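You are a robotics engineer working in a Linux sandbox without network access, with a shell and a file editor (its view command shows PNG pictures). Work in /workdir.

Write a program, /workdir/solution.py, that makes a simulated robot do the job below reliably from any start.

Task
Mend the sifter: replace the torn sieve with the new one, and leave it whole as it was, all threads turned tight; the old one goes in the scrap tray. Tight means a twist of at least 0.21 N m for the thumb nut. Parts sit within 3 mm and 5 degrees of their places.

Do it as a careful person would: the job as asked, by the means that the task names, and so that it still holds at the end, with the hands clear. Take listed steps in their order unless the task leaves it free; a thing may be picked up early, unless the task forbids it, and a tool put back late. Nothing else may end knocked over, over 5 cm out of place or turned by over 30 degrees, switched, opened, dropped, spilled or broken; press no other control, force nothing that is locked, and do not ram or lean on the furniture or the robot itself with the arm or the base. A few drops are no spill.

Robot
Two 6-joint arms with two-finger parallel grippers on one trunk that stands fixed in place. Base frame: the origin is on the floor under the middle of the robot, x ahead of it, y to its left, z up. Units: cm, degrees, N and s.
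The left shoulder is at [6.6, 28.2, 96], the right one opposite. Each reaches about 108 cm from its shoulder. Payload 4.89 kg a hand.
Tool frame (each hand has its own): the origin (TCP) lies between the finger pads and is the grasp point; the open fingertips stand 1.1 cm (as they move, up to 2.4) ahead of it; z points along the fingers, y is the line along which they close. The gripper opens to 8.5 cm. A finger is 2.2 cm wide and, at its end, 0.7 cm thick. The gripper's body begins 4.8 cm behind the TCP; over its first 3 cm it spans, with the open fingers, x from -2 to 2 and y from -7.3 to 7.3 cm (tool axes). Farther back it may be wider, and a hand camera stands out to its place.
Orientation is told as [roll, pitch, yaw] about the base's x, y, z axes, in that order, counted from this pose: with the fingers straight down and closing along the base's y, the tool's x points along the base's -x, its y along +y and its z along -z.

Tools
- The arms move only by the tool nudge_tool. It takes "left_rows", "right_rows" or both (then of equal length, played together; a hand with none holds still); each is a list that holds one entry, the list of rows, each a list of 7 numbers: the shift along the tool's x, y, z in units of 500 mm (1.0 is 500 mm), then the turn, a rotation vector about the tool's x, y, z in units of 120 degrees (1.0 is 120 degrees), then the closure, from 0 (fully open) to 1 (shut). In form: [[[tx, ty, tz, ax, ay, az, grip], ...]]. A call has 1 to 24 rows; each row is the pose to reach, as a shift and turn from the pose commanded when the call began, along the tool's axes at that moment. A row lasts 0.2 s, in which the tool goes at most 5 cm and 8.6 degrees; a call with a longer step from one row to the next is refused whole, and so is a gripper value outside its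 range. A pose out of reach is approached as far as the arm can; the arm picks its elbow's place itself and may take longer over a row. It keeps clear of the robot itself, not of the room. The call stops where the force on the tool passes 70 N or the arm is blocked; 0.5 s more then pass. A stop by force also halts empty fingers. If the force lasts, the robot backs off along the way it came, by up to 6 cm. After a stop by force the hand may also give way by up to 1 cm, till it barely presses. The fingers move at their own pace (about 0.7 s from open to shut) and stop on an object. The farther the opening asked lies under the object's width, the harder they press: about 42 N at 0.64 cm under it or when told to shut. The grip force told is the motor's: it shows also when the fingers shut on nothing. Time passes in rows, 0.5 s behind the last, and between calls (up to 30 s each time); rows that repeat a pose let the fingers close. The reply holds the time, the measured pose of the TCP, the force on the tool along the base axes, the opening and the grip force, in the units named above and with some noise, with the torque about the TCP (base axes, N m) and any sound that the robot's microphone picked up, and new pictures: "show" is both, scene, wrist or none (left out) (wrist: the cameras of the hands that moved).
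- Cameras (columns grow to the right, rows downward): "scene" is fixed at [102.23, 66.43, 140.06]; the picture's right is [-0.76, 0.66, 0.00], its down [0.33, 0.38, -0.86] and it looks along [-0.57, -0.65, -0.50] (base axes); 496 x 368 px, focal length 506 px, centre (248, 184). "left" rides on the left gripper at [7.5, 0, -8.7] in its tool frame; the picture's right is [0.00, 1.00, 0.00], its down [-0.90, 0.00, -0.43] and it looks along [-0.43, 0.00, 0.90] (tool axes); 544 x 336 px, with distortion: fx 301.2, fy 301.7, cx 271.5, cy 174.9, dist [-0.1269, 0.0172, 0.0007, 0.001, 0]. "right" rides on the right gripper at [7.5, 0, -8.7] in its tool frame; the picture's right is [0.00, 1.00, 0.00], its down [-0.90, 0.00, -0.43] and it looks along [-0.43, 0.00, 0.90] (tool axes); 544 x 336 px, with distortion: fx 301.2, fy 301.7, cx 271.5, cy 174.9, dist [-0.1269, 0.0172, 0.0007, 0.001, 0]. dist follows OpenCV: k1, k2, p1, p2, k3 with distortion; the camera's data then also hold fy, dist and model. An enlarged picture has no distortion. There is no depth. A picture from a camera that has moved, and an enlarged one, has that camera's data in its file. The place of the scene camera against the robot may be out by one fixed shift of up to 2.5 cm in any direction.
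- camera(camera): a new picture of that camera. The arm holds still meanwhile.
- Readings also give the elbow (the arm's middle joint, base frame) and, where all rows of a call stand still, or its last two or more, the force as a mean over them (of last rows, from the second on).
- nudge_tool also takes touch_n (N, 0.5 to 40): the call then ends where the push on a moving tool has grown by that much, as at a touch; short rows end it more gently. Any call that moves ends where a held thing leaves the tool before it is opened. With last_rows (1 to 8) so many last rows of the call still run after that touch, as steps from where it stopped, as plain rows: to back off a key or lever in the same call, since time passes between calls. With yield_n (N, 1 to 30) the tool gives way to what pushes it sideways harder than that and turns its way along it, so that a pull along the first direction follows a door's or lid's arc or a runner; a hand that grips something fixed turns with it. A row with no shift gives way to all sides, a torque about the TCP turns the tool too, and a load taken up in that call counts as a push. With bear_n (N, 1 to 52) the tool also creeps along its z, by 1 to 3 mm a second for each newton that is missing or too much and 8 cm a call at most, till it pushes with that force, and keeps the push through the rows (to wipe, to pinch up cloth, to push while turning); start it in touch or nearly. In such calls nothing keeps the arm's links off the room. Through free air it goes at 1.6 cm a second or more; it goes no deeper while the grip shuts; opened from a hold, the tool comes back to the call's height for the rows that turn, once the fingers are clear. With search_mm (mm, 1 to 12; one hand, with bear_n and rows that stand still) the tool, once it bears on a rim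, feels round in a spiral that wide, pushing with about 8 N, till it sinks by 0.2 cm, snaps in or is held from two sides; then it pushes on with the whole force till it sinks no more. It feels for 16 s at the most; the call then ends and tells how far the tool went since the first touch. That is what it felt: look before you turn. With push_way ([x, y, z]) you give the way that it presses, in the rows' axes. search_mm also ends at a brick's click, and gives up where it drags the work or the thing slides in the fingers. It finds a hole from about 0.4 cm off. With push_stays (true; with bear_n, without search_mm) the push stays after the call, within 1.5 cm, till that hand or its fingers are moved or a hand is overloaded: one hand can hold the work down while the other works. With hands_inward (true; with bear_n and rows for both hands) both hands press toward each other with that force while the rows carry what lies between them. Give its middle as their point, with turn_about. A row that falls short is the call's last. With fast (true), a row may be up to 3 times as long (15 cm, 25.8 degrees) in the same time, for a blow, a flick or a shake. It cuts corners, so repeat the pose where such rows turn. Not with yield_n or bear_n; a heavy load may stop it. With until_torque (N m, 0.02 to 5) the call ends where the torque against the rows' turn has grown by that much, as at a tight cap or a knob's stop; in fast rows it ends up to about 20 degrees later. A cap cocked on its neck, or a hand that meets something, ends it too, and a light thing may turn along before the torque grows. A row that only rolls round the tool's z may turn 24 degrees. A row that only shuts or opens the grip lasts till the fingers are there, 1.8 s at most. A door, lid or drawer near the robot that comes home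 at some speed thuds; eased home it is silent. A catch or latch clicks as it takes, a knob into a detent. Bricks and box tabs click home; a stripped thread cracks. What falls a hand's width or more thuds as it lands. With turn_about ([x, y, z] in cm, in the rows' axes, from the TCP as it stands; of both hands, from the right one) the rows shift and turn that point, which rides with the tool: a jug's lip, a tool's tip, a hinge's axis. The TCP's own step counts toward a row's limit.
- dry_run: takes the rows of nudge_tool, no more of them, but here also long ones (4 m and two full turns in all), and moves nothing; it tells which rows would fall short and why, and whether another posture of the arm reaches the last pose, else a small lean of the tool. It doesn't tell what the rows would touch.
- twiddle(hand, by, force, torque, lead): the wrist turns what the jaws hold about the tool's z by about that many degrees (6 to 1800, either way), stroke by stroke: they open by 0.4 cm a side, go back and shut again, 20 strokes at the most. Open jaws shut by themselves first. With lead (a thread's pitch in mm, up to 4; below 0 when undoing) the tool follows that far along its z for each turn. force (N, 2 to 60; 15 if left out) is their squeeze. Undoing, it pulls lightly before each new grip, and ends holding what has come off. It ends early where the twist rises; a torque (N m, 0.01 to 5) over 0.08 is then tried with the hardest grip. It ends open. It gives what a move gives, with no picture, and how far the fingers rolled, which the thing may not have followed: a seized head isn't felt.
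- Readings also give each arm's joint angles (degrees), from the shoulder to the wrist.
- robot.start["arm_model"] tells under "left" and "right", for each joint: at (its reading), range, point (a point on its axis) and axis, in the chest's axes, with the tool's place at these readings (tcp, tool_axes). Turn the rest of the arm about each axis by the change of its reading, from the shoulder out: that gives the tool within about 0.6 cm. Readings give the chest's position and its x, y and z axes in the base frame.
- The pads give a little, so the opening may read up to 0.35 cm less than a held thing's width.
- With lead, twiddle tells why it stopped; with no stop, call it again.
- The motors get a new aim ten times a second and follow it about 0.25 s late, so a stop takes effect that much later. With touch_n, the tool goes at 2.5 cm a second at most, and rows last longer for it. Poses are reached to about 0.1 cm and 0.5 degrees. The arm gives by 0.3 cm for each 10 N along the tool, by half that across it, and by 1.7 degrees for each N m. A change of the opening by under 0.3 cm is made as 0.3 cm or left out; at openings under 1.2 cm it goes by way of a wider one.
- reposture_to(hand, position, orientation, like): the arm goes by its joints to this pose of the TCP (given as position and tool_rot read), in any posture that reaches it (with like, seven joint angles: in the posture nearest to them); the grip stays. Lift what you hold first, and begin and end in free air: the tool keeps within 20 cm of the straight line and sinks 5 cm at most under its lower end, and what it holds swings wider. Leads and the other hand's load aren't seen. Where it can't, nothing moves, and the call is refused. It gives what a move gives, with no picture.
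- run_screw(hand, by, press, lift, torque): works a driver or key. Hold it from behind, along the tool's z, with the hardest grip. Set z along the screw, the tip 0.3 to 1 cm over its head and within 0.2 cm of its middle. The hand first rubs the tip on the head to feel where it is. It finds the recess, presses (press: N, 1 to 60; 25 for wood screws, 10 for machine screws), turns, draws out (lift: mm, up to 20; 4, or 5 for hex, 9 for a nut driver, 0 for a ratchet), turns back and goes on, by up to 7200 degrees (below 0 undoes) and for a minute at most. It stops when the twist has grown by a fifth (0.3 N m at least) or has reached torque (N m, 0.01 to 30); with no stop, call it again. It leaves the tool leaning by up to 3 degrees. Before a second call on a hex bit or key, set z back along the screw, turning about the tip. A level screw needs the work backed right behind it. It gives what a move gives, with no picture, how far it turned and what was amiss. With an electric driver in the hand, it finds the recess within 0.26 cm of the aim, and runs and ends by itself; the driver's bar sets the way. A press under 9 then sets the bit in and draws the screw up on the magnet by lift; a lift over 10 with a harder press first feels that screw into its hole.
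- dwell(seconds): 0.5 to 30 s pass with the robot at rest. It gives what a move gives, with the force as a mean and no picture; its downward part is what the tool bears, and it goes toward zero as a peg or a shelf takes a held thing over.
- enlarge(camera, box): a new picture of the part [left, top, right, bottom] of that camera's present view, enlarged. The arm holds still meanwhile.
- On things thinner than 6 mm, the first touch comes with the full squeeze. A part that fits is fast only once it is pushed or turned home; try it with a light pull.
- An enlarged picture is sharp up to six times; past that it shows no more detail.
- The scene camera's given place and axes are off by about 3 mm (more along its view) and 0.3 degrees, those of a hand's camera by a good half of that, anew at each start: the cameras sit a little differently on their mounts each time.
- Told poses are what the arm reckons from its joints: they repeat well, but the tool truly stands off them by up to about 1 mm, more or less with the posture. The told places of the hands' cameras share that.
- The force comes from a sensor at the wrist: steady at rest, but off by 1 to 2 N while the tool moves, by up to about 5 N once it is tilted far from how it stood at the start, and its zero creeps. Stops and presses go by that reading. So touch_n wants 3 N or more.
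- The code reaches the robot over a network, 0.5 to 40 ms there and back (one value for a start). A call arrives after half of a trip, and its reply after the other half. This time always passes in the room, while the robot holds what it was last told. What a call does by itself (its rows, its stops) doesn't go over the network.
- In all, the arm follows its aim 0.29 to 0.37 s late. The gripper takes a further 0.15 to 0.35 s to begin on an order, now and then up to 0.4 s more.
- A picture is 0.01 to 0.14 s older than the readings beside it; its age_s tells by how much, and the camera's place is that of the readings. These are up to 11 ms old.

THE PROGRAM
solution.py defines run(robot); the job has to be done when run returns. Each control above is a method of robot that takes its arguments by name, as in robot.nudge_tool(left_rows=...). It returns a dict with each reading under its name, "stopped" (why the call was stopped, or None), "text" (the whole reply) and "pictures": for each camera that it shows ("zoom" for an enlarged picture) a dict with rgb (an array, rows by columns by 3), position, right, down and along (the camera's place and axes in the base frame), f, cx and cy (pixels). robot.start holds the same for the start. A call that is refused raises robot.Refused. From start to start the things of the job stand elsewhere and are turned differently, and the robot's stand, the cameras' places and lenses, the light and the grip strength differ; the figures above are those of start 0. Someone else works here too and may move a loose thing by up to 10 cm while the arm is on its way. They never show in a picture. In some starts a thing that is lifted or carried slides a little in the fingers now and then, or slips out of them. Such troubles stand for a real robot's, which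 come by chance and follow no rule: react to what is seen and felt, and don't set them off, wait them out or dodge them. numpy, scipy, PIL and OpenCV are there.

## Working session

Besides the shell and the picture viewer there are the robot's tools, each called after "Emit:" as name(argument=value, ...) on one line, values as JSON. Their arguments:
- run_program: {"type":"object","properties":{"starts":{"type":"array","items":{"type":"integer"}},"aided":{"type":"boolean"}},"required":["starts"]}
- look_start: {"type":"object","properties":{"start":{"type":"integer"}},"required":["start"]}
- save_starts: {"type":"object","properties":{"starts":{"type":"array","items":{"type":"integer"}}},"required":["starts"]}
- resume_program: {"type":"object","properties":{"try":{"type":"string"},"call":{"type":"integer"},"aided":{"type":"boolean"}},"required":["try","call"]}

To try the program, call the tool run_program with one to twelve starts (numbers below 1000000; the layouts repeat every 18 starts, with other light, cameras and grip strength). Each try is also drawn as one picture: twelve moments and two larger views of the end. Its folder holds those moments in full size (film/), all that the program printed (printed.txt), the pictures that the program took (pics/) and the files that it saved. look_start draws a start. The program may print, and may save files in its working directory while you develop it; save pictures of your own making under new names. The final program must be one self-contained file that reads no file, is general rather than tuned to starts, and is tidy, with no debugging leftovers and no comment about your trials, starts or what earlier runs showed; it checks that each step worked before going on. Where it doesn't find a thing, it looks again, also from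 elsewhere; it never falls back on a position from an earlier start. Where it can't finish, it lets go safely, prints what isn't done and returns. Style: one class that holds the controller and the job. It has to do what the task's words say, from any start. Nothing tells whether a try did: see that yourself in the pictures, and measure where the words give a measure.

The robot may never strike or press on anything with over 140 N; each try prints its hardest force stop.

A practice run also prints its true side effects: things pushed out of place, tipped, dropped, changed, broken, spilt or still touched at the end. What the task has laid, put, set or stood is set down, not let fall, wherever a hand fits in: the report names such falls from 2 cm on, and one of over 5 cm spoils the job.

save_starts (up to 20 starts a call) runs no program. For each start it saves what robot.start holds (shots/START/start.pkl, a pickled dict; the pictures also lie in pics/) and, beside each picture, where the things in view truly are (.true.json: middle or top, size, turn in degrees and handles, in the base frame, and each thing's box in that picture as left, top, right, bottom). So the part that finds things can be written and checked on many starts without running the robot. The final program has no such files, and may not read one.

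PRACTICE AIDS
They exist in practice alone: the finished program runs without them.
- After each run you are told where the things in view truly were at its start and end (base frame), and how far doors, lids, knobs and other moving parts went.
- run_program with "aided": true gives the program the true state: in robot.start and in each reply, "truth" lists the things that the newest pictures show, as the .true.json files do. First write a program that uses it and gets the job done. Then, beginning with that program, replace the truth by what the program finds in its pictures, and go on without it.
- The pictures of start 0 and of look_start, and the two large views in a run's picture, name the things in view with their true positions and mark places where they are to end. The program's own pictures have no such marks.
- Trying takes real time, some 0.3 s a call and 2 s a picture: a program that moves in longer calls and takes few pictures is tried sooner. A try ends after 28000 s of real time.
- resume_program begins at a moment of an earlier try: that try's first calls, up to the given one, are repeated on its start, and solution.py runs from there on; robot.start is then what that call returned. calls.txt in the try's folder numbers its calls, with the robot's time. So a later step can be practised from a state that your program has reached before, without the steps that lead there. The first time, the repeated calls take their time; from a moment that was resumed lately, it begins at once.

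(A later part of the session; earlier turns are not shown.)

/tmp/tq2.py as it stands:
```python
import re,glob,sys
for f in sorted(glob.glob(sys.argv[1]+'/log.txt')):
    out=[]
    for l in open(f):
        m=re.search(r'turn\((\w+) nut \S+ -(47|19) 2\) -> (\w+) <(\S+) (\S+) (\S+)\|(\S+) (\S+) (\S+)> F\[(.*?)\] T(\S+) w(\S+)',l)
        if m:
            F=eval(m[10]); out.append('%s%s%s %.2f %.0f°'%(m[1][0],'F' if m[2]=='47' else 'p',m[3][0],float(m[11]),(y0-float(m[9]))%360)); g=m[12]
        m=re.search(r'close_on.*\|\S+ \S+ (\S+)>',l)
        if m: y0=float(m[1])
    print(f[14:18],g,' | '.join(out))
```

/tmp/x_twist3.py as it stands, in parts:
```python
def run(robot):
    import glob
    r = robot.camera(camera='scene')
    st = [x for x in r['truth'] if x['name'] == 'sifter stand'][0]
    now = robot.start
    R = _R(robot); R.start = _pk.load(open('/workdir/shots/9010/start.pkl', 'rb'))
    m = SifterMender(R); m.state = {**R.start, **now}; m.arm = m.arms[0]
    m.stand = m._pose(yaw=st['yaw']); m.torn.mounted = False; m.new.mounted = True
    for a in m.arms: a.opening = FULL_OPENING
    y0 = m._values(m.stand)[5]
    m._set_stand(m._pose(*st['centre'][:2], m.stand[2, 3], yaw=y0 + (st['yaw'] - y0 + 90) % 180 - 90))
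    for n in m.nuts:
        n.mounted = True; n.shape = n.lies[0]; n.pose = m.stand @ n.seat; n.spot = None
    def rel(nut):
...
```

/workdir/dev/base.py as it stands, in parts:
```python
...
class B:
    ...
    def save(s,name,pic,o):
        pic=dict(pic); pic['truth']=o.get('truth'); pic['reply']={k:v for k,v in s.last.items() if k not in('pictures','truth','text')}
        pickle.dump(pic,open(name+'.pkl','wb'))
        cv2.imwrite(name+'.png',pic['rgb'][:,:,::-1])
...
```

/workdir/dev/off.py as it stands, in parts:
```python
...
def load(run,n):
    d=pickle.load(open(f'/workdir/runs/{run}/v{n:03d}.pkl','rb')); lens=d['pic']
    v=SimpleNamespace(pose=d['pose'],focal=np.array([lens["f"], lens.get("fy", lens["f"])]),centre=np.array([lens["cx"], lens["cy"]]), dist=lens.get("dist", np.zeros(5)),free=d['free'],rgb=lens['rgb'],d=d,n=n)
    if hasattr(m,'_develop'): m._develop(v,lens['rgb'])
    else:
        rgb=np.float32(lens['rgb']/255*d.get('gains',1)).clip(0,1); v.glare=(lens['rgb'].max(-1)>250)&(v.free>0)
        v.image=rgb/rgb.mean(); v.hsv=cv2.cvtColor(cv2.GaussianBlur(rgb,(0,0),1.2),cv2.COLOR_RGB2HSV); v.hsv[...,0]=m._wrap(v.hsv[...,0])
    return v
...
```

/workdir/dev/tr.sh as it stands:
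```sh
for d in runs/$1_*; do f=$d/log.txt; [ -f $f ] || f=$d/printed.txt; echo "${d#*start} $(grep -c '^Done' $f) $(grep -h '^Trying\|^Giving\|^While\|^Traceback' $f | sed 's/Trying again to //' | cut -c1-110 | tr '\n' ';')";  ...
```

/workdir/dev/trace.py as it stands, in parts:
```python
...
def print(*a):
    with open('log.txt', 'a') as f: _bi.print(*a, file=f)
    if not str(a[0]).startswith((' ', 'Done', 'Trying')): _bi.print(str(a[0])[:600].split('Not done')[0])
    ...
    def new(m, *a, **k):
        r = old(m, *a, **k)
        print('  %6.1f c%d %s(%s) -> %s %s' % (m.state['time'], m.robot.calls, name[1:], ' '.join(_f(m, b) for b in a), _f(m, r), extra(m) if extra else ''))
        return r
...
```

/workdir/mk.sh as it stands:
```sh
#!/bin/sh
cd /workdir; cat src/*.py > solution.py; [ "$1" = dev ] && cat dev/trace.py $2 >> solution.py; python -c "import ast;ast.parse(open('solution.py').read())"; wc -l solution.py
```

```bash
cd /workdir && sh dev/tr.sh 079; ls runs/078_start9012 | head; ls runs/078_start9012/pics | tail -75 | tr '\n' ' '; python - <<'E'
import re
for s in (9012,9020,9022):
    L=[l.split() for l in open(f'runs/078_start{s}/calls.txt') if l[0].isdigit()]
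    out=''
    for i,l in enumerate(L):
        if i>300:
            out+= ('\n%s@%s: '%(l[0],l[1]) if l[3]!='nudge_tool' else '') + (l[3][0].upper() if l[3]!='nudge_tool' else ' %.1f'%(float(l[1])-float(L[i-1][1])))
    print(s,out[:2600]); 
E
```

```text
9012 15 
9017 15 put the torn sieve in the tray: the torn sieve lies too askew in the fingers;put the torn sieve in the tray: the sieve does not reach the floor of the tray;put the torn sieve in the tray: the sieve does not reach the floor of the tray;put on the clamp bar: the clamp bar is not where it was;put on the clamp bar: the clamp bar does not go home;put on the clamp bar: the clamp bar does not go home;
9020 15 
9022 15 
calls.txt
film
film.png
pics
printed.txt
solution.py
415_left.png 417_zoom.json 417_zoom.png 419_zoom.json 419_zoom.png 424_zoom.json 424_zoom.png 431_zoom.json 431_zoom.png 434_zoom.json 434_zoom.png 438_zoom.json 438_zoom.png 446_zoom.json 446_zoom.png 452_zoom.json 452_zoom.png 458_zoom.json 458_zoom.png 464_zoom.json 464_zoom.png 471_zoom.json 471_zoom.png 477_zoom.json 477_zoom.png 483_zoom.json 483_zoom.png 489_zoom.json 489_zoom.png 496_zoom.json 496_zoom.png 506_zoom.json 506_zoom.png 510_zoom.json 510_zoom.png 516_zoom.json 516_zoom.png 519_zoom.json 519_zoom.png 523_zoom.json 523_zoom.png 531_zoom.json 531_zoom.png 537_zoom.json 537_zoom.png 543_zoom.json 543_zoom.png 549_zoom.json 549_zoom.png 556_zoom.json 556_zoom.png 562_zoom.json 562_zoom.png 568_zoom.json 568_zoom.png 574_zoom.json 574_zoom.png 581_zoom.json 581_zoom.png 591_zoom.json 591_zoom.png 596_zoom.json 596_zoom.png 602_zoom.json 602_zoom.png 609_zoom.json 609_zoom.png 618_zoom.json 618_zoom.png 623_zoom.json 623_zoom.png 629_zoom.json 629_zoom.png 637_zoom.json 637_zoom.png 9012  1.5 4.3 3.8
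305@602.0: C 1.3 1.0 1.7
309@606.0: E 2.3
311@608.4: E 6.2 1.6 2.3
315@618.5: C 1.9 1.6 2.2 2.9 2.4
321@629.5: E 2.3
323@631.9: E 1.5 3.0 3.9
327@640.3: E 1.5 1.0 1.6
331@644.5: E 3.1
333@647.6: C 3.0 1.6 1.6
337@653.8: C 1.9 1.8 2.5 3.0 2.2
343@665.2: E 3.2
345@668.4: E 2.1
347@670.6: C 1.4 1.3 5.4 1.7
352@680.5: C 1.5 0.8 1.4
356@684.3: C 5.9 1.9
359@692.1: E 5.5 1.6 1.6 1.4 1.3 1.8 2.1
367@707.4: C 25.7
369@733.1: E 10.8
371@743.9: E 2.8 1.7 1.4
375@749.8: E 1.9 0.8 1.4 5.5 1.2 1.7
382@762.3: E 1.3 1.6
385@765.3: E 1.4 1.3 2.6
389@770.6: E 5.5 4.0 1.4 1.4 2.3 3.4
396@788.7: E 1.1 1.6 3.8 1.5 3.4
402@800.1: E 1.1 1.5 3.8 1.4 3.4
408@811.4: E 1.1 1.6 3.8 1.4 3.5
414@822.8: E 1.1 1.4 4.2 1.5 3.4
420@834.4: E 1.1 2.2 3.4 1.5 3.4
426@846.0: E 1.2 1.4 1.7 1.4 1.6
432@853.4: E 1.1 1.4 4.6 1.4 1.2
438@863.1: E 1.1 1.7 1.0 4.8 1.5 1.2
445@874.4: E 1.1 1.4 1.1 0.9 1.4 0.9 1.4 2.4
454@885.1: E 6.6 1.6 2.1
458@895.4: E 1.8 1.5 2.0 3.4 1.7
464@905.9: E 1.2 1.7
467@908.8: E 1.5 1.2 2.4
471@913.9: E 5.5 4.0 1.5 1.4 2.3 3.4
478@932.0: E 1.1 2.0 4.3 1.4 3.4
484@944.2: E 1.1 1.5 3.4 1.4 3.4
490@955.1: E 1.1 1.5 3.4 1.4 3.5
496@966.0: E 1.1 1.4 3.8 1.5 3.5
502@977.3: E 1.2 1.6 3.8 1.8 3.4
508@989.2: E 1.1 1.8 1.7 1.4 1.7
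514@997.0: E 1.0 1.9 4.8 1.4 1.2
520@1007.3: E 1.1 1.5 1.0 6.8 1.5 1.2
527@1020.4: E 1.1 1.6 1.1 0.9 1.4 0.8 1.4 2.3
536@1031.0: E 1.6 1.7 1.0 0.8
541@1036.2: E 1.0 1.5 1.1 1.4 0.8
547@1042.0: E 1.1 1.4 1.0 2.2 1.6 0.9
554@1050.2: E 1.1 1.4 1.1 2.0 1.4 0.8 1.5 2.3
563@1061.8: E 1.6 1.7 1.6 0.8
568@1067.5: E 1.1 1.6 0.9 1.4 0.8
574@1073.3: E 1.2 1.6 1.0 1.0 1.4 0.9
581@1080.4: E 1.1 1.6 1.1 0.9 1.4 0.9 1.4 5.2
9020 
302@544.0: C 3.0 1.4 1.6
306@550.1: C 1.8 1.7 2.2 4.3 2.3
312@562.4: E 3.1
314@565.5: E 2.1
316@567.6: C 1.5 1.2 2.9 1.6
321@574.8: C 0.9 1.4 2.3
325@579.4: E 3.1
327@582.5: E 2.1
329@584.6: C 1.5 1.2 2.9 1.6
334@591.9: C 0.8 1.5 2.2
338@596.4: E 3.1
340@599.5: E 2.1
342@601.7: C 1.5 1.2 5.3 2.9
347@612.7: C 1.9 0.9 1.4
351@616.9: C 6.0 2.2
354@625.2: E 6.6 1.9 1.4 1.4 1.5 2.0 1.9
362@641.9: C 32.2
364@674.2: E 10.1 0.8
367@685.2: E 2.6 1.7 1.6
371@691.1: E 1.9 0.8 1.5 5.4 1.3 1.7
378@703.7: E 1.3 1.7
381@706.7: E 1.5 1.2 2.7
385@712.1: E 5.5 4.1 1.4 1.4 1.9 3.4
392@729.9: E 1.1 1.4 3.5 1.5 3.4
398@740.8: E 1.1 1.5 4.8 1.4 3.5
404@753.1: E 1.2 1.4 3.4 1.5 3.4
410@764.0: E 1.2 2.1 3.4 1.4 3.5
416@775.6: E 1.1 1.6 3.8 1.5 3.4
422@787.0: E 1.1 1.9 1.6 1.6 1.7
428@794.9: E 1.1 1.6 4.3 1.4 1.2
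434@804.6: E 1.1 2.0 1.0 5.6 1.4 1.2
441@817.0: E 1.1 1.4 1.0 0.9 1.5 0.8 1.4 3.4
450@828.6: E 4.0 1.4 2.2
454@836.3: E 1.8 1.1 1.6 3.4 1.7
460@845.9: E 1.6 1.6
463@849.1: E 1.5 1.3 2.4
467@854.3: E 5.7 4.0 1.5 1.4 2.8 3.4
474@873.1: E 1.2 1.4 3.4 1.5 3.4
480@884.0: E 1.2 1.6 3.4 1.9 3.4
486@895.5: E 1.2 2.0 3.4 1.9 3.4
492@907.5: E 1.1 1.6 3.4 1.9 3.6
498@919.1: E 1.3 1.4 3.5 1.4 3.4
504@930.1: E 1.1 2.1 1.6 1.5 1.6
510@938.0: E 1.1 1.5 6.0 1.6 1.3
516@949.5: E 1.1 1.6 1.1 6.7 1.5 1.2
523@962.8: E 1.1 1.4 1.0 1.0 1.4 0.8 1.5 2.2
532@973.2: E 1.7 1.4 1.7 0.8
537@978.8: E 1.1 1.5 0.7 1.5 0.8
543@984.5: E 1.0 1.7 1.0 1.0 1.4 0.9
550@991.5: E 1.1 1.6 1.0 1.1 1.4 0.9 1.4 2.3
559@1002.3: E 1.7 1.7 1.0 0.8
564@1007.6: E 1.0 1.7 0.8 1.4 0.9
570@1013.4: E 1.1 2.3 1.0 3.3 1.4 0.9
577@1023.4: E 1.1 1.4 1.1 1.0 1.5 0.8 1.4 5.3
9022  1.7 1.5
304@557.3: C 1.9 1.5 2.1 3.4 2.3
310@568.5: E 3.0
312@571.5: E 2.2
314@573.7: C 1.5 1.3 5.5 1.8
319@583.8: C 1.5 0.9 1.4
323@587.6: C 4.6
325@592.2: E 5.6 1.6 1.7
329@601.1: E 1.9 1.3 1.9 3.4 1.8
335@611.4: E 1.4 1.6
338@614.4: E 1.6 1.2 2.4
342@619.6: E 5.6 4.3 1.4 1.9 3.5
348@636.3: E 1.1 1.9 3.5 1.9 3.5
354@648.2: E 1.1 2.1 3.5 1.9 3.5
360@660.3: E 1.1 1.5 3.5 2.1 3.5
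366@672.0: E 1.1 1.5 3.6 1.8 3.5
372@683.5: E 1.2 1.4 4.0 2.3 3.5
378@695.9: E 1.2 1.6 1.7 1.5 1.7
384@703.6: E 1.2 1.5 5.5 5.5 1.9 1.9 3.5
392@724.6: E 1.2 1.4 2.5 1.7 1.1
398@732.5: E 1.2 1.4 1.1 5.4 1.5 0.9
405@744.0: E 1.2 1.7 1.1 0.9 1.5 0.9 1.5 2.9
414@755.7: E 6.6 1.4 1.5 1.5 1.4 2.1 1.9
422@772.1: C 32.3
424@804.4: E 9.7
426@814.1: E 8.0 1.7 2.1
430@825.9: E 2.0 1.8 2.5 5.5 1.7
436@839.4: E 1.4 1.6
439@842.4: E 1.6 1.3 2.3
443@847.6: E 5.6 4.1 1.5 1.4 2.4 3.5
450@866.1: E 1.2 1.5 3.4 1.5 3.5
456@877.2: E 1.1 2.2 4.7 1.9 3.4
462@890.5: E 1.2 1.4 3.5 1.5 3.5
468@901.6: E 1.1 1.5 4.3 1.9 3.5
474@913.9: E 1.1 1.5 3.9 1.8 3.5
480@925.7: E 1.2 1.8 1.8 1.9 1.7
486@934.1: E 1.1 1.5 4.3 1.5 1.3
492@943.8: E 1.1 1.7 1.1 5.5 1.5 1.2
499@956.0: E 1.1 1.7 1.1 0.9 1.5 0.9 1.5 2.5
508@967.2: E 1.7
510@968.9: E 2.3
512@971.2: E 2.2
514@973.4: E 1.5
516@974.9: E 1.7 1.7 1.1 0.9
521@980.3: E 1.1 1.5 0.8 1.4 0.9
527@986.0: E 1.3 1.5 1.1 3.4 1.8 0.9
534@996.0: E 1.2 1.7 1.1 1.0 1.4 0.9 1.5 2.3
543@1007.1: E 1.7 1.7 1.0 0.9
548@1012.4: E 1.1 1.5 0.8 1.5 0.9
554@1018.2: E 1.1 1.7 1.1 1.0 1.7 0.9
561@1025.7: E 1.1 1.7 1.0 1.0 1.4 0.9 1.5 5.5
```

```bash
cd /workdir && python - <<'E'
import json,glob,os
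import numpy as np
from PIL import Image
ims=[]
for s,calls in ((9012,(359,367,369)),(9020,(354,362,364)),(9022,(414,422,424))):
    L=[l.split() for l in open(f'runs/078_start{s}/calls.txt') if l[0].isdigit()]
    pc=[int(l[0]) for l in L if l[3]!='nudge_tool']
    fs=[f for f in sorted(glob.glob(f'runs/078_start{s}/pics/*.png')) if not os.path.basename(f).startswith('000')]
    print(len(pc),len(fs))
    for c in calls:
        f=fs[pc.index(c)]; j=json.load(open(f[:-3]+'json'))
        p=np.array(j['position']); a=np.array(j['along']); im=Image.open(f).convert('RGB')
        r=a+np.array(j['right'])*(im.width/2-j['cx'])/j['f']+np.array(j['down'])*(im.height/2-j['cy'])/j['f']
        print(s,c,f[-14:],np.round(p+r*(77.6-p[2])/r[2],1))
        ims.append(im.resize((420,280)))
M=Image.new('RGB',(1260,840))
for i,im in enumerate(ims): M.paste(im,(i%3*420,i//3*280))
M.save('pics/a1.png')
E
grep -n 'torn' runs/079_start9017/log.txt | cut -c1-230 | head -50
```

```text
133 133
9012 359 s/406_zoom.png [58.2 18.1 77.6]
9012 367 s/415_left.png [51.  24.  77.6]
9012 369 s/417_zoom.png [59.5 28.  77.6]
131 131
9020 354 s/402_zoom.png [74.4 35.8 77.6]
9020 362 s/411_left.png [65.5 39.  77.6]
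9020 364 s/414_zoom.png [79.  44.8 77.6]
127 127
9022 414 s/464_zoom.png [65.3 28.7 77.6]
9022 422 s/473_left.png [58.  34.7 77.6]
9022 424 s/476_zoom.png [56.3 26.8 77.6]
21:    33.0 c13 reserve(torn sieve (left,right)) -> None 
239:  CK 274 put the torn sieve in the tray
240:   527.8 c274 reserve(torn sieve (left,right)) -> None 
241:   531.7 c276 detect(view63 torn sieve <79.84 4.05 88.10|0.0 0.0 -51.4> 1.50 False) -> ((<79.91 4.01 88.10|0.0 0.0 -51.4>,0.99)) 
243:   540.3 c279 close_on(torn sieve 0.00) -> None <76.13 0.99 88.66|-0.1 0.1 128.5> F[0.2, 0.7, 0.2] T0.01 w0.39/41
244:   540.3 GAUGE torn sieve <-0.01 -0.01 -0.02|-0.1 0.1 0.1> q0.86/0.86 w0.39 v64 bias<0.04 -0.03 0.11|0.1 -0.2 0.1>
246:   548.7 GAUGE torn sieve <0.08 -0.13 0.03|0.7 0.0 -0.0> q0.78/0.89 w0.39 v65 
248:   561.3 GAUGE torn sieve <-0.07 0.08 0.01|-0.2 -0.0 0.0> q0.81/0.86 w0.39 v66 
251:   565.5 c293 detect(view67 torn sieve <66.00 19.00 79.90|0.0 0.0 -60.0> 1.50 False) -> ((<65.96 19.12 79.90|0.0 0.0 -60.0>,1.00)) 
252:   565.5 c293 confirm(torn sieve <66.00 19.00 79.90|0.0 0.0 -60.0> 1.50) -> None 
253:   576.9 c296 detect(view68 torn sieve <65.96 19.12 79.90|0.0 0.0 -60.0> 1.50 False) -> ((<66.18 19.19 79.90|0.0 0.0 -60.0>,0.97)) 
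255:   582.1 c299 close_on(torn sieve 0.00) -> None <61.78 17.18 80.39|0.0 15.8 120.2> F[-0.9, 0.1, 1.3] T0.0 w0.44/41
256:   582.1 GAUGE torn sieve <-0.02 -0.04 -0.01|0.0 -0.2 -0.2> q0.96/0.96 w0.44 v69 bias<0.07 -0.06 -0.16|-0.8 0.2 -0.2>
259:   609.0 GAUGE torn sieve <0.03 0.04 -0.06|-0.1 -2.6 -0.0> q0.99/0.99 w0.44 v71 
260:Trying again to put the torn sieve in the tray: the torn sieve lies too askew in the fingers
262:Trying again to put the torn sieve in the tray: the sieve does not reach the floor of the tray
264:Trying again to put the torn sieve in the tray: the sieve does not reach the floor of the tray
265:   631.2 GAUGE torn sieve <-0.09 0.00 -0.06|-0.2 0.1 0.0> q0.93/0.93 w0.44 v74 
267:   642.1 GAUGE torn sieve <0.03 -0.01 0.02|0.0 -0.1 -0.0> q0.96/0.96 w0.44 v75 
270:   645.8 c325 detect(view76 torn sieve <66.00 19.00 79.90|0.0 0.0 -80.0> 1.50 False) -> ((<66.05 19.10 79.90|0.0 0.0 -80.0>,0.96)) 
271:   645.8 c325 confirm(torn sieve <66.00 19.00 79.90|0.0 0.0 -80.0> 1.50) -> None 
272:   648.4 c327 detect(view77 torn sieve <66.05 19.10 79.90|0.0 0.0 -80.0> 1.50 False) -> ((<66.08 19.14 79.90|0.0 0.0 -80.0>,0.97)) 
274:   653.4 c330 close_on(torn sieve 0.00) -> None <61.21 18.79 80.41|0.1 16.1 100.4> F[-0.6, 0.7, 0.6] T-0.01 w0.44/42
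275:   653.4 GAUGE torn sieve <0.04 0.00 -0.02|0.1 0.1 -0.4> q0.94/0.94 w0.44 v78 bias<0.13 0.00 -0.14|-0.6 0.2 -0.4>
278:   678.9 GAUGE torn sieve <0.04 0.01 0.01|0.3 0.0 0.0> q1.00/1.00 w0.44 v80 
280:   685.0 GAUGE torn sieve <0.03 0.00 -0.04|0.0 -3.4 -0.0> q0.97/0.97 w0.44 v81 
283:   688.7 c348 detect(view82 torn sieve <101.11 -11.77 80.30|0.0 0.0 -24.9> 1.50 False) -> ((<101.02 -11.80 80.30|0.0 0.0 -24.9>,0.98)) 
284:   688.7 c348 confirm(torn sieve <101.11 -11.77 80.30|0.0 0.0 -24.9> 1.50) -> None 
285:Done: put the torn sieve in the tray
```

View /workdir/pics/a1.png

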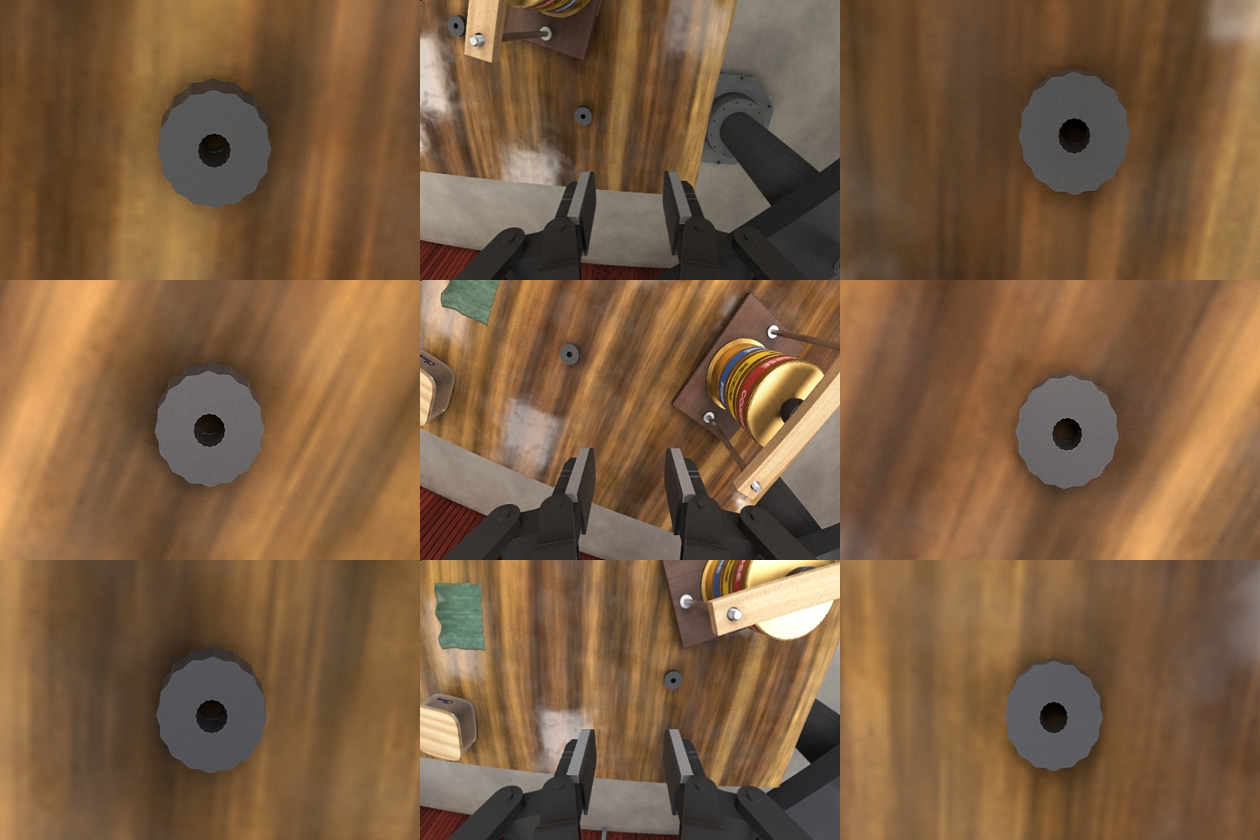

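```bash
cd /workdir && awk '/CK .* put on the clamp bar/,/Done: put on the clamp bar/' runs/079_start9017/log.txt | cut -c1-220; python - <<'E'
import pickle,re
T=pickle.load(open('runs/079_start9017/trace.pkl','rb'))['truth']
L=open('runs/079_start9017/log.txt').read()
a=int(re.search(r'CK (\d+) put on the clamp bar',L)[1]); b=int(re.search(r'CK (\d+) screw on the first',L)[1])
for c,s,t in T:
    if a<c<=b: print(c,[(x['name'][:6],x['centre'],x['yaw'],x['tilt']) for x in t if x['name'] in('clamp bar','sifter stand')])
E
```

```text
  CK 419 put on the clamp bar
   812.0 c421 detect(view105 bar <90.95 30.99 77.40|0.0 0.0 -60.1> 1.50 False) -> () 
   813.8 c423 detect(view106 bar <90.95 30.99 77.40|0.0 0.0 -60.1> 1.50 False) -> () 
   818.1 c425 detect(view107 bar <90.95 30.99 77.40|0.0 0.0 -60.1> 1.50 False) -> () 
   819.8 c427 detect(view108 bar <90.95 30.99 77.40|0.0 0.0 -60.1> 1.50 False) -> () 
Trying again to put on the clamp bar: the clamp bar is not where it was
   822.5 c429 detect(view109 bar <98.09 40.09 77.40|0.0 0.0 0.0> 26.68 True) -> ((<89.26 35.72 77.40|0.0 0.0 -59.4>,1.00),(<88.28 37.40 77.40|0.0 0.0 -59.4>,0.62),(<89.76 34.90 77.40|0.0 0.0 -59.4>,0.62)) 
   822.5 c429 detect(view109 bar <90.95 30.99 77.40|0.0 0.0 0.0> 10 True) -> ((<89.26 35.72 77.40|0.0 0.0 -59.4>,1.00),(<89.98 35.41 75.40|11.1 7.1 -57.8>,0.77),(<88.28 37.40 77.40|0.0 0.0 -59.4>,0.62)) 
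   822.5 c429 detect(view109 bar <79.84 4.05 94.40|0.0 0.0 -51.4> 10 True) -> () 
   822.5 c429 detect(view109 bar <79.84 4.05 91.60|0.0 0.0 -51.4> 10 True) -> () 
   854.7 c431 detect(view110 bar <89.26 35.72 77.40|0.0 0.0 -59.4> 2.00 True) -> ((<89.26 35.81 77.40|0.0 0.0 -59.4>,1.00),(<90.24 34.15 77.40|0.0 0.0 -59.4>,0.57),(<91.44 37.87 76.76|-2.5 1.1 -39.4>,0.56)) 
  FOUND clamp bar bar <89.26 35.81 77.40|0.0 0.0 -59.4> views 109-110 85s clamp(89.3 35.8 76.7 y-59 t0)
   863.8 c433 detect(view111 bar <89.26 35.81 77.40|0.0 0.0 -59.4> 1.50 False) -> ((<89.23 35.88 77.40|0.0 0.0 -59.5>,1.00),(<88.75 36.71 77.40|0.0 0.0 -59.5>,0.65)) 
   868.2 c435 lower(<89.23 35.88 78.70|0.0 0.0 -59.5>) -> 0.02 <89.23 35.86 78.72|-0.1 0.1 -59.9> F[0.6, 0.1, 1.4] T0.01 w4.60/0
   869.8 c436 close_on(clamp bar 2.15) -> None <89.23 35.86 78.73|-0.1 0.1 -59.9> F[0.4, 0.3, 1.0] T0.01 w2.60/25
   869.8 GAUGE clamp bar <-0.02 0.02 -0.03|0.1 -0.1 0.4> q1.00/1.00 w2.60 v112 bias<-0.05 0.01 0.21|0.1 0.1 0.1>
   873.9 c440 lift() -> None <89.18 35.84 83.77|-0.1 0.1 -59.9> F[0.2, 0.2, -0.6] T0.0 w2.60/25
   880.7 c443 detect(view113 bare rod <74.85 10.30 96.00|0.0 0.0 -51.4> 1.50 False) -> ((<74.84 10.27 96.00|0.0 0.0 -51.4>,0.90)) 
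   883.3 c445 detect(view114 bare rod <84.83 -2.20 96.00|0.0 0.0 -51.4> 1.50 False) -> ((<84.99 -2.07 96.00|0.0 0.0 -51.4>,0.92)) 
   883.3 c445 set_stand(<79.91 4.10 0.00|0.0 0.0 -50.5>) -> None 
   885.7 GAUGE clamp bar <0.04 -0.03 0.05|0.0 0.6 -0.0> q1.00/1.00 w2.60 v115 
   895.5 c451 lower(<79.90 4.14 96.38|-0.1 -0.5 -50.9> 3.10 1.20) -> 0.09 <79.95 4.17 96.47|-0.2 -0.6 -50.8> F[0.9, -0.7, 1.0] T0.01 w2.60/25
   895.5 GAUGE clamp bar <-0.13 -0.08 -0.44|0.1 -4.9 0.6> q0.78/0.87 w2.60 v116 
   895.5 c452 set_down(<79.91 4.10 95.10|0.0 0.0 -50.5> 2.30) -> 0.52 <79.95 4.17 96.47|-0.2 -0.6 -50.8> F[0.9, -0.7, 1.0] T0.01 w2.60/25
Trying again to put on the clamp bar: the clamp bar does not go home
   900.4 c456 detect(view117 bare rod <74.83 10.27 96.00|0.0 0.0 -50.5> 1.50 False) -> ((<74.83 10.26 96.00|0.0 0.0 -50.5>,0.90)) 
   903.0 c458 detect(view118 bare rod <85.00 -2.08 96.00|0.0 0.0 -50.5> 1.50 False) -> ((<85.00 -2.06 96.00|0.0 0.0 -50.5>,0.93)) 
   903.0 c458 set_stand(<79.91 4.10 0.00|0.0 0.0 -50.5>) -> None 
   905.4 GAUGE clamp bar <0.15 0.08 0.41|0.1 5.2 -0.8> q1.00/1.00 w2.60 v119 
   911.0 c463 lower(<80.01 4.03 96.39|-0.3 -0.8 -50.7> 3.10 1.20) -> 2.30 <80.10 4.02 98.69|-0.1 -0.6 -50.8> F[-0.5, -0.1, 1.8] T-0.02 w2.60/25
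   912.7 GAUGE clamp bar <-0.01 0.03 -0.02|0.1 0.3 0.0> q1.00/1.00 w2.60 v120 
   912.7 c465 set_down(<80.01 3.99 95.10|0.0 0.0 -50.5> 2.30) -> 2.36 <80.10 4.02 98.69|-0.1 -0.7 -50.8> F[-0.5, 0.2, 2.0] T0.06 w2.60/25
Trying again to put on the clamp bar: the clamp bar does not go home
   918.0 GAUGE clamp bar <0.03 -0.04 -0.01|0.1 0.2 -0.1> q0.98/0.98 w2.60 v121 
   925.0 c471 lower(<91.01 31.07 78.72|-0.5 -1.3 -60.2> 0.80 1.20) -> 0.02 <91.04 31.10 78.74|-0.5 -1.1 -60.1> F[0.1, 0.2, 1.8] T0.02 w2.60/25
   925.0 GAUGE clamp bar <-0.02 0.03 -0.04|0.1 -0.2 -0.0> q1.00/1.00 w2.60 v122 
   925.0 c472 set_down(<91.00 31.00 77.40|0.0 0.0 -60.0>) -> -0.02 <91.04 31.10 78.74|-0.5 -1.1 -60.1> F[0.1, 0.2, 1.8] T0.02 w2.60/25
   929.1 c475 release() -> None <91.01 31.08 83.60|-0.5 -1.1 -60.1> F[0.4, 0.3, 0.1] T-0.03 w3.91/0
   929.1 c476 detect(view123 bar <91.00 31.00 77.40|0.0 0.0 -60.0> 1.50 False) -> ((<91.00 31.08 77.40|0.0 0.0 -60.0>,1.00),(<90.52 31.91 77.40|0.0 0.0 -60.0>,0.65),(<91.48 30.25 77.40|0.0 0.0 -60.1>,0.57)) 
   929.1 c476 confirm(clamp bar <91.00 31.00 77.40|0.0 0.0 -60.0> 1.50) -> None 
   930.9 c478 detect(view124 bar <91.00 31.08 77.40|0.0 0.0 -60.0> 1.50 False) -> ((<91.03 31.06 77.40|0.0 0.0 -60.0>,1.00),(<90.56 31.89 77.40|0.0 0.0 -60.1>,0.64),(<91.51 30.22 77.40|0.0 0.0 -60.1>,0.57)) 
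   935.5 c480 lower(<91.03 31.06 78.70|0.0 0.0 -60.0>) -> 0.02 <91.01 31.08 78.72|0.3 0.2 -59.6> F[0.3, 0.1, 0.4] T0.0 w4.65/0
   937.7 c481 close_on(clamp bar 2.15) -> None <90.98 31.08 78.70|0.3 0.3 -59.7> F[0.9, -0.4, 1.2] T-0.02 w2.60/26
   937.7 GAUGE clamp bar <0.05 0.03 0.00|-0.3 -0.3 -0.3> q1.00/1.00 w2.60 v125 bias<-0.06 0.02 0.20|-0.3 -0.0 -0.1>
   941.8 c485 lift() -> None <91.02 31.08 83.78|0.5 0.1 -59.6> F[-0.3, 0.3, -0.1] T0.0 w2.60/25
   948.5 c488 detect(view126 bare rod <74.82 10.27 96.00|0.0 0.0 -50.5> 1.50 False) -> ((<74.81 10.27 96.00|0.0 0.0 -50.5>,0.92)) 
   951.0 c490 detect(view127 bare rod <85.01 -2.07 96.00|0.0 0.0 -50.5> 1.50 False) -> ((<84.99 -2.08 96.00|0.0 0.0 -50.5>,0.92)) 
   951.0 c490 set_stand(<79.90 4.09 0.00|0.0 0.0 -50.5>) -> None 
   953.3 GAUGE clamp bar <-0.01 -0.02 -0.14|-0.0 0.3 0.1> q1.00/1.00 w2.60 v128 
   963.1 c496 lower(<79.77 4.23 96.54|0.3 -0.0 -50.2> 3.10 1.20) -> 0.12 <79.82 4.21 96.66|0.3 0.0 -50.3> F[1.1, -0.2, 1.3] T-0.02 w2.60/26
   963.1 GAUGE clamp bar <-0.03 -0.01 -0.08|0.3 -0.2 0.1> q0.88/0.88 w2.60 v129 
   963.1 c497 set_down(<79.81 4.21 95.10|0.0 0.0 -50.5> 2.30) -> 0.10 <79.82 4.21 96.66|0.3 0.0 -50.3> F[1.1, -0.2, 1.3] T-0.02 w2.60/26
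   966.9 c500 release() -> None <79.86 4.21 100.24|0.3 0.0 -50.3> F[0.4, -0.3, 0.4] T-0.01 w3.91/0
   966.9 c501 detect(view130 bar <79.90 4.09 95.10|0.0 0.0 -50.5> 1.50 False) -> ((<79.86 4.16 95.10|0.0 0.0 -50.4>,0.87),(<79.24 4.90 95.10|0.0 0.0 -50.4>,0.61)) 
   966.9 c501 confirm(clamp bar <79.90 4.09 95.10|0.0 0.0 -50.5> 0.30) -> None 
Done: put on the clamp bar
420 [('sifter', [80.0, 4.1, 86.0], -51.0, 0), ('clamp ', [89.3, 35.8, 76.7], -59.0, 0)]
421 [('sifter', [80.0, 4.1, 86.0], -51.0, 0), ('clamp ', [89.3, 35.8, 76.7], -59.0, 0)]
422 [('sifter', [80.0, 4.1, 86.0], -51.0, 0), ('clamp ', [89.3, 35.8, 76.7], -59.0, 0)]
423 [('sifter', [80.0, 4.1, 86.0], -51.0, 0), ('clamp ', [89.3, 35.8, 76.7], -59.0, 0)]
424 [('sifter', [80.0, 4.1, 86.0], -51.0, 0), ('clamp ', [89.3, 35.8, 76.7], -59.0, 0)]
425 [('sifter', [80.0, 4.1, 86.0], -51.0, 0), ('clamp ', [89.3, 35.8, 76.7], -59.0, 0)]
426 [('sifter', [80.0, 4.1, 86.0], -51.0, 0), ('clamp ', [89.3, 35.8, 76.7], -59.0, 0)]
427 [('sifter', [80.0, 4.1, 86.0], -51.0, 0), ('clamp ', [89.3, 35.8, 76.7], -59.0, 0)]
428 [('sifter', [80.0, 4.1, 86.0], -51.0, 0), ('clamp ', [89.3, 35.8, 76.7], -59.0, 0)]
429 [('sifter', [80.0, 4.1, 86.0], -51.0, 0), ('clamp ', [89.3, 35.8, 76.7], -59.0, 0)]
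430 [('sifter', [80.0, 4.1, 86.0], -51.0, 0), ('clamp ', [89.3, 35.8, 76.7], -59.0, 0)]
431 [('sifter', [80.0, 4.1, 86.0], -51.0, 0), ('clamp ', [89.3, 35.8, 76.7], -59.0, 0)]
432 [('sifter', [80.0, 4.1, 86.0], -51.0, 0), ('clamp ', [89.3, 35.8, 76.7], -59.0, 0)]
433 [('sifter', [80.0, 4.1, 86.0], -51.0, 0), ('clamp ', [89.3, 35.8, 76.7], -59.0, 0)]
434 [('sifter', [80.0, 4.1, 86.0], -51.0, 0), ('clamp ', [89.3, 35.8, 76.7], -59.0, 0)]
435 [('sifter', [80.0, 4.1, 86.0], -51.0, 0), ('clamp ', [89.3, 35.8, 76.7], -59.0, 0)]
436 [('sifter', [80.0, 4.1, 86.0], -51.0, 0), ('clamp ', [89.3, 35.8, 76.7], -60.0, 0)]
437 [('sifter', [80.0, 4.1, 86.0], -51.0, 0), ('clamp ', [89.3, 35.8, 76.7], -60.0, 0)]
438 [('sifter', [80.0, 4.1, 86.0], -51.0, 0), ('clamp ', [89.3, 35.8, 79.7], -60.0, 0)]
439 [('sifter', [80.0, 4.1, 86.0], -51.0, 0), ('clamp ', [89.2, 35.8, 81.6], -60.0, 0)]
440 [('sifter', [80.0, 4.1, 86.0], -51.0, 0), ('clamp ', [89.2, 35.8, 81.7], -60.0, 0)]
441 [('sifter', [80.0, 4.1, 86.0], -51.0, 0), ('clamp ', [80.0, 4.0, 98.4], -51.0, 0)]
442 [('sifter', [80.0, 4.1, 86.0], -51.0, 0), ('clamp ', [68.6, 5.3, 98.9], -51.0, 0)]
443 [('sifter', [80.0, 4.1, 86.0], -51.0, 0), ('clamp ', [68.6, 5.3, 98.9], -51.0, 0)]
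444 [('sifter', [80.0, 4.1, 86.0], -51.0, 0), ('clamp ', [77.0, -3.4, 99.0], -81.0, 0)]
445 [('sifter', [80.0, 4.1, 86.0], -51.0, 0), ('clamp ', [77.0, -3.4, 99.0], -81.0, 0)]
446 [('sifter', [80.0, 4.1, 86.0], -51.0, 0), ('clamp ', [80.0, 4.1, 98.4], -50.0, 0)]
447 [('sifter', [80.0, 4.1, 86.0], -51.0, 0), ('clamp ', [80.0, 4.1, 98.4], -50.0, 0)]
448 [('sifter', [80.0, 4.1, 86.0], -51.0, 0), ('clamp ', [79.9, 4.1, 98.4], -51.0, 0)]
449 [('sifter', [80.0, 4.1, 86.0], -51.0, 0), ('clamp ', [80.0, 4.1, 97.4], -50.0, 1)]
450 [('sifter', [80.0, 4.1, 86.0], -51.0, 0), ('clamp ', [80.0, 4.1, 94.7], -51.0, 1)]
451 [('sifter', [80.0, 4.1, 86.0], -51.0, 0), ('clamp ', [80.0, 4.1, 94.5], -51.0, 0)]
452 [('sifter', [80.0, 4.1, 86.0], -51.0, 0), ('clamp ', [80.0, 4.1, 94.5], -51.0, 0)]
453 [('sifter', [80.0, 4.1, 86.0], -51.0, 0), ('clamp ', [79.9, 4.1, 99.6], -51.0, 0)]
454 [('sifter', [80.0, 4.1, 86.0], -51.0, 0), ('clamp ', [80.1, 4.1, 98.8], -52.0, 5)]
455 [('sifter', [80.0, 4.1, 86.0], -51.0, 0), ('clamp ', [68.5, 5.4, 99.0], -52.0, 5)]
456 [('sifter', [80.0, 4.1, 86.0], -51.0, 0), ('clamp ', [68.5, 5.4, 99.0], -52.0, 5)]
457 [('sifter', [80.0, 4.1, 86.0], -51.0, 0), ('clamp ', [77.2, -3.1, 98.9], -81.0, 5)]
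458 [('sifter', [80.0, 4.1, 86.0], -51.0, 0), ('clamp ', [77.2, -3.1, 98.9], -81.0, 5)]
459 [('sifter', [80.0, 4.1, 86.0], -51.0, 0), ('clamp ', [80.2, 4.0, 98.8], -52.0, 5)]
460 [('sifter', [80.0, 4.1, 86.0], -51.0, 0), ('clamp ', [80.2, 4.0, 98.8], -52.0, 5)]
461 [('sifter', [80.0, 4.1, 86.0], -51.0, 0), ('clamp ', [80.1, 4.0, 98.4], -50.0, 0)]
462 [('sifter', [80.0, 4.1, 86.0], -51.0, 0), ('clamp ', [80.0, 3.9, 97.5], -51.0, 0)]
463 [('sifter', [80.0, 4.1, 86.0], -51.0, 0), ('clamp ', [80.2, 4.0, 96.7], -51.0, 0)]
464 [('sifter', [80.0, 4.1, 86.0], -51.0, 0), ('clamp ', [80.2, 4.0, 96.7], -51.0, 0)]
465 [('sifter', [80.0, 4.1, 86.0], -51.0, 0), ('clamp ', [80.2, 4.0, 96.7], -51.0, 0)]
466 [('sifter', [80.0, 4.1, 86.0], -51.0, 0), ('clamp ', [80.2, 4.0, 98.4], -51.0, 0)]
467 [('sifter', [80.0, 4.1, 86.0], -51.0, 0), ('clamp ', [91.1, 30.9, 81.7], -60.0, 1)]
468 [('sifter', [80.0, 4.1, 86.0], -51.0, 0), ('clamp ', [91.1, 30.9, 81.7], -60.0, 1)]
469 [('sifter', [80.0, 4.1, 86.0], -51.0, 0), ('clamp ', [91.0, 31.0, 81.7], -60.0, 1)]
470 [('sifter', [80.0, 4.1, 86.0], -51.0, 0), ('clamp ', [91.1, 31.0, 77.6], -60.0, 1)]
471 [('sifter', [80.0, 4.1, 86.0], -51.0, 0), ('clamp ', [91.1, 31.0, 76.7], -60.0, 0)]
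472 [('sifter', [80.0, 4.1, 86.0], -51.0, 0), ('clamp ', [91.1, 31.0, 76.7], -60.0, 0)]
473 [('sifter', [80.0, 4.1, 86.0], -51.0, 0), ('clamp ', [91.1, 31.0, 76.7], -60.0, 0)]
474 [('sifter', [80.0, 4.1, 86.0], -51.0, 0), ('clamp ', [91.1, 31.0, 76.7], -60.0, 0)]
475 [('sifter', [80.0, 4.1, 86.0], -51.0, 0), ('clamp ', [91.1, 31.0, 76.7], -60.0, 0)]
476 [('sifter', [80.0, 4.1, 86.0], -51.0, 0), ('clamp ', [91.1, 31.0, 76.7], -60.0, 0)]
477 [('sifter', [80.0, 4.1, 86.0], -51.0, 0), ('clamp ', [91.1, 31.0, 76.7], -60.0, 0)]
478 [('sifter', [80.0, 4.1, 86.0], -51.0, 0), ('clamp ', [91.1, 31.0, 76.7], -60.0, 0)]
479 [('sifter', [80.0, 4.1, 86.0], -51.0, 0), ('clamp ', [91.1, 31.0, 76.7], -60.0, 0)]
480 [('sifter', [80.0, 4.1, 86.0], -51.0, 0), ('clamp ', [91.1, 31.0, 76.7], -60.0, 0)]
481 [('sifter', [80.0, 4.1, 86.0], -51.0, 0), ('clamp ', [91.1, 31.0, 76.7], -60.0, 0)]
482 [('sifter', [80.0, 4.1, 86.0], -51.0, 0), ('clamp ', [91.1, 31.0, 76.7], -60.0, 0)]
483 [('sifter', [80.0, 4.1, 86.0], -51.0, 0), ('clamp ', [91.1, 31.0, 79.8], -60.0, 0)]
484 [('sifter', [80.0, 4.1, 86.0], -51.0, 0), ('clamp ', [91.1, 31.0, 81.7], -60.0, 0)]
485 [('sifter', [80.0, 4.1, 86.0], -51.0, 0), ('clamp ', [91.1, 31.0, 81.8], -60.0, 1)]
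486 [('sifter', [80.0, 4.1, 86.0], -51.0, 0), ('clamp ', [80.0, 4.1, 98.2], -50.0, 0)]
487 [('sifter', [80.0, 4.1, 86.0], -51.0, 0), ('clamp ', [68.7, 5.1, 98.9], -50.0, 0)]
488 [('sifter', [80.0, 4.1, 86.0], -51.0, 0), ('clamp ', [68.7, 5.1, 98.9], -50.0, 0)]
489 [('sifter', [80.0, 4.1, 86.0], -51.0, 0), ('clamp ', [77.1, -3.5, 98.8], -80.0, 0)]
490 [('sifter', [80.0, 4.1, 86.0], -51.0, 0), ('clamp ', [77.1, -3.5, 98.8], -80.0, 0)]
491 [('sifter', [80.0, 4.1, 86.0], -51.0, 0), ('clamp ', [79.9, 4.2, 98.2], -50.0, 1)]
492 [('sifter', [80.0, 4.1, 86.0], -51.0, 0), ('clamp ', [79.9, 4.2, 98.2], -50.0, 1)]
493 [('sifter', [80.0, 4.1, 86.0], -51.0, 0), ('clamp ', [79.8, 4.2, 98.3], -50.0, 1)]
494 [('sifter', [80.0, 4.1, 86.0], -51.0, 0), ('clamp ', [79.9, 4.2, 97.5], -50.0, 1)]
495 [('sifter', [80.0, 4.1, 86.0], -51.0, 0), ('clamp ', [79.9, 4.1, 94.7], -50.0, 1)]
496 [('sifter', [80.0, 4.1, 86.0], -51.0, 0), ('clamp ', [79.9, 4.1, 94.5], -50.0, 0)]
497 [('sifter', [80.0, 4.1, 86.0], -51.0, 0), ('clamp ', [79.9, 4.1, 94.5], -50.0, 0)]
498 [('sifter', [80.0, 4.1, 86.0], -51.0, 0), ('clamp ', [79.9, 4.1, 94.5], -50.0, 0)]
499 [('sifter', [80.0, 4.1, 86.0], -51.0, 0), ('clamp ', [79.9, 4.1, 94.5], -50.0, 0)]
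500 [('sifter', [80.0, 4.1, 86.0], -51.0, 0), ('clamp ', [79.9, 4.1, 94.5], -50.0, 0)]
501 [('sifter', [80.0, 4.1, 86.0], -51.0, 0), ('clamp ', [79.9, 4.1, 94.5], -50.0, 0)]
```

Emit:
save_starts(starts=[9020,9017])

```text
shots/9020: start.pkl, pics/000_scene.true.json, pics/000_right.true.json, pics/000_left.true.json
shots/9017: start.pkl, pics/000_scene.true.json, pics/000_right.true.json, pics/000_left.true.json
```

```bash
cd /workdir && python /tmp/tq2.py 'runs/079*'; sed 's#shots/9010#shots/9020#' /tmp/x_twist3.py > /tmp/x_t.py && ./mk.sh dev /tmp/x_t.py; tail -1 runs/079_start9020/calls.txt
```

```text
9012 2.97/41 fFT -0.13 23° | fpT -0.26 1° | sFT -0.39 35° | spT -0.35 1° | fFT -0.26 1° | fpT -0.30 0° | sFT -0.12 23° | spT -0.25 0°
9017 2.88/44 fFT -0.24 23° | fpT -0.26 1° | sFT -0.15 15° | spT -0.17 0° | fFT -0.17 13° | fpT -0.37 10° | sFT -0.26 3° | spT -0.40 2°
9020 2.96/38 fFT -0.13 18° | fpT -0.32 1° | sFT -0.18 30° | spT -0.24 0° | fFT -0.31 2° | fpT -0.29 2° | sFT -0.01 24° | spT -0.24 1°
9022 2.88/40 fFT -0.08 18° | fpT -0.20 1° | sFT -0.13 11° | spT -0.25 8° | fFT -0.18 4° | fpT -0.28 2° | sFT -0.35 11° | spT -0.32 9°
1600 solution.py
549 937.6 s nudge_tool
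```

Emit:
resume_program(try="079_start9020", call=549, aided=true)

```text
start 9020: the program ran to its end; ended at 1080 s after 152 calls; force stops 0; side effects: none; picture: runs/081_start9020/film.png
truly, at the start (base frame, cm): sifter stand middle [66.5, 19.6, 86.0], turned -53.0 degrees; sieve pan middle [66.5, 19.6, 79.7], turned -53.0 degrees; blue sieve middle [66.5, 19.6, 82.9], turned -53.0 degrees; new sieve middle [50.2, 37.3, 77.9], turned 60.0 degrees; red sieve middle [66.5, 19.6, 89.3], turned -53.0 degrees; sieve lid middle [66.5, 19.6, 92.2], turned -53.0 degrees; clamp bar middle [66.5, 19.6, 94.4], turned -53.0 degrees; thumb nut middle [61.7, 26.0, 95.9], turned -53.0 degrees; thumb nut middle [71.4, 13.3, 95.9], turned -53.0 degrees; torn sieve middle [66.5, 19.6, 86.1], turned -53.0 degrees; scrap tray top [87.0, -5.0, 76.4], turned -45.0 degrees
truly, at the end (base frame, cm): sifter stand middle [66.4, 19.5, 86.0], turned -53.0 degrees; sieve pan middle [66.3, 19.4, 79.7], turned -53.0 degrees; blue sieve middle [66.3, 19.4, 82.9], turned -54.0 degrees; new sieve middle [66.3, 19.4, 86.1], turned 6.0 degrees; red sieve middle [66.3, 19.4, 89.3], turned -54.0 degrees; sieve lid middle [66.3, 19.3, 92.2], turned -53.0 degrees; clamp bar middle [66.3, 19.4, 94.5], turned -53.0 degrees; thumb nut middle [61.6, 25.9, 96.0], turned 48.0 degrees; thumb nut middle [71.2, 13.1, 96.0], turned 49.0 degrees; torn sieve middle [86.7, -5.0, 78.3], turned -96.0 degrees; scrap tray middle [87.0, -5.0, 77.5], turned -45.0 degrees; oval steel dish middle [102.7, 15.7, 76.8], turned 53.0 degrees
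first nut end=0 (stand -53) loosened +0
  thr 0.12 pre -0.01 hand -0 True rel +0 stand -53 T -0.15
  thr 0.17 pre 0.12 hand -0 True rel +0 stand -53 T -0.01
  thr 0.21 pre 0.04 hand -0 True rel -1 stand -53 T 0.00
  thr 0.26 pre 0.09 hand -0 True rel -1 stand -53 T -0.09
  thr 0.30 pre 0.10 hand -0 True rel -1 stand -53 T -0.17
  thr 0.34 pre 0.10 hand -0 True rel -1 stand -53 T -0.03
  thr 0.42 pre 0.03 hand -1 True rel -2 stand -53 T -0.25
second nut end=0 (stand -53) loosened +0
  thr 0.12 pre 0.02 hand -0 True rel +0 stand -53 T -0.14
  thr 0.17 pre -0.08 hand -1 True rel +0 stand -53 T -0.25
  thr 0.21 pre -0.02 hand -1 True rel +0 stand -53 T -0.36
  thr 0.26 pre 0.01 hand -1 True rel +1 stand -53 T -0.33
  thr 0.30 pre -0.07 hand -9 True rel +0 stand -53 T -0.01
  thr 0.34 pre 0.04 hand -0 True rel +0 stand -53 T -0.07
  thr 0.42 pre 0.05 hand -0 True rel +0 stand -53 T -0.13
```

```bash
cd /workdir && python - <<'E'
import glob,re,pickle,collections
H=collections.Counter()
for d in sorted(glob.glob('runs/0[3-7]*')):
    try: L=open(d+'/log.txt').read()
    except Exception: continue
    T=None
    for m in re.finditer(r'c(\d+) set_down\(<\S+ \S+ (95\.10|93\.70|91\.30|88\.10)\|.*?-> (\S+) ',L):
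        v=float(m[3]); k={'95.10':'clamp bar','93.70':'sieve lid','91.30':'red sieve','88.10':'new sieve'}[m[2]]
        H[k,min(int(v*5)/5,2.0)]+=1
        if 0.4<v<1.8 and int(d[5:8])>=40:
            if T is None:
                try: T=pickle.load(open(d+'/trace.pkl','rb')).get('truth',[])
                except Exception: T=[]
            x=[(x['centre'][2],x['tilt']) for c,s,t in T if c==int(m[1]) for x in t if x['name']==k]
            print(d[5:],k,v,x)
print(sorted(H.items()))
E
```

```text
046_start5152 sieve lid 0.51 [(92.5, 2)]
046_start5152 sieve lid 0.77 [(92.5, 5)]
048_start3035 new sieve 0.64 [(86.4, 3)]
048_start3036 clamp bar 0.51 [(94.5, 0)]
048_start3042 clamp bar 0.58 [(94.5, 0)]
051_start4009 red sieve 0.52 [(90.0, 1)]
051_start4009 red sieve 0.44 [(90.0, 1)]
051_start4009 sieve lid 0.72 [(92.7, 3)]
051_start4009 sieve lid 1.59 [(93.0, 6)]
051_start7018 clamp bar 0.46 [(94.7, 1)]
054_start8020 new sieve 0.75 []
055_start8024 clamp bar 0.43 []
079_start9017 clamp bar 0.52 [(94.5, 0)]
[(('clamp bar', 0.0), 69), (('clamp bar', 0.2), 44), (('clamp bar', 0.4), 5), (('clamp bar', 2.0), 18), (('new sieve', 0.0), 112), (('new sieve', 0.2), 13), (('new sieve', 0.6), 2), (('new sieve', 0.8), 2), (('new sieve', 1.0), 1), (('red sieve', 0.0), 82), (('red sieve', 0.2), 33), (('red sieve', 0.4), 2), (('red sieve', 0.8), 1), (('sieve lid', 0.0), 98), (('sieve lid', 0.2), 18), (('sieve lid', 0.4), 1), (('sieve lid', 0.6), 2), (('sieve lid', 1.4), 1)]
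```

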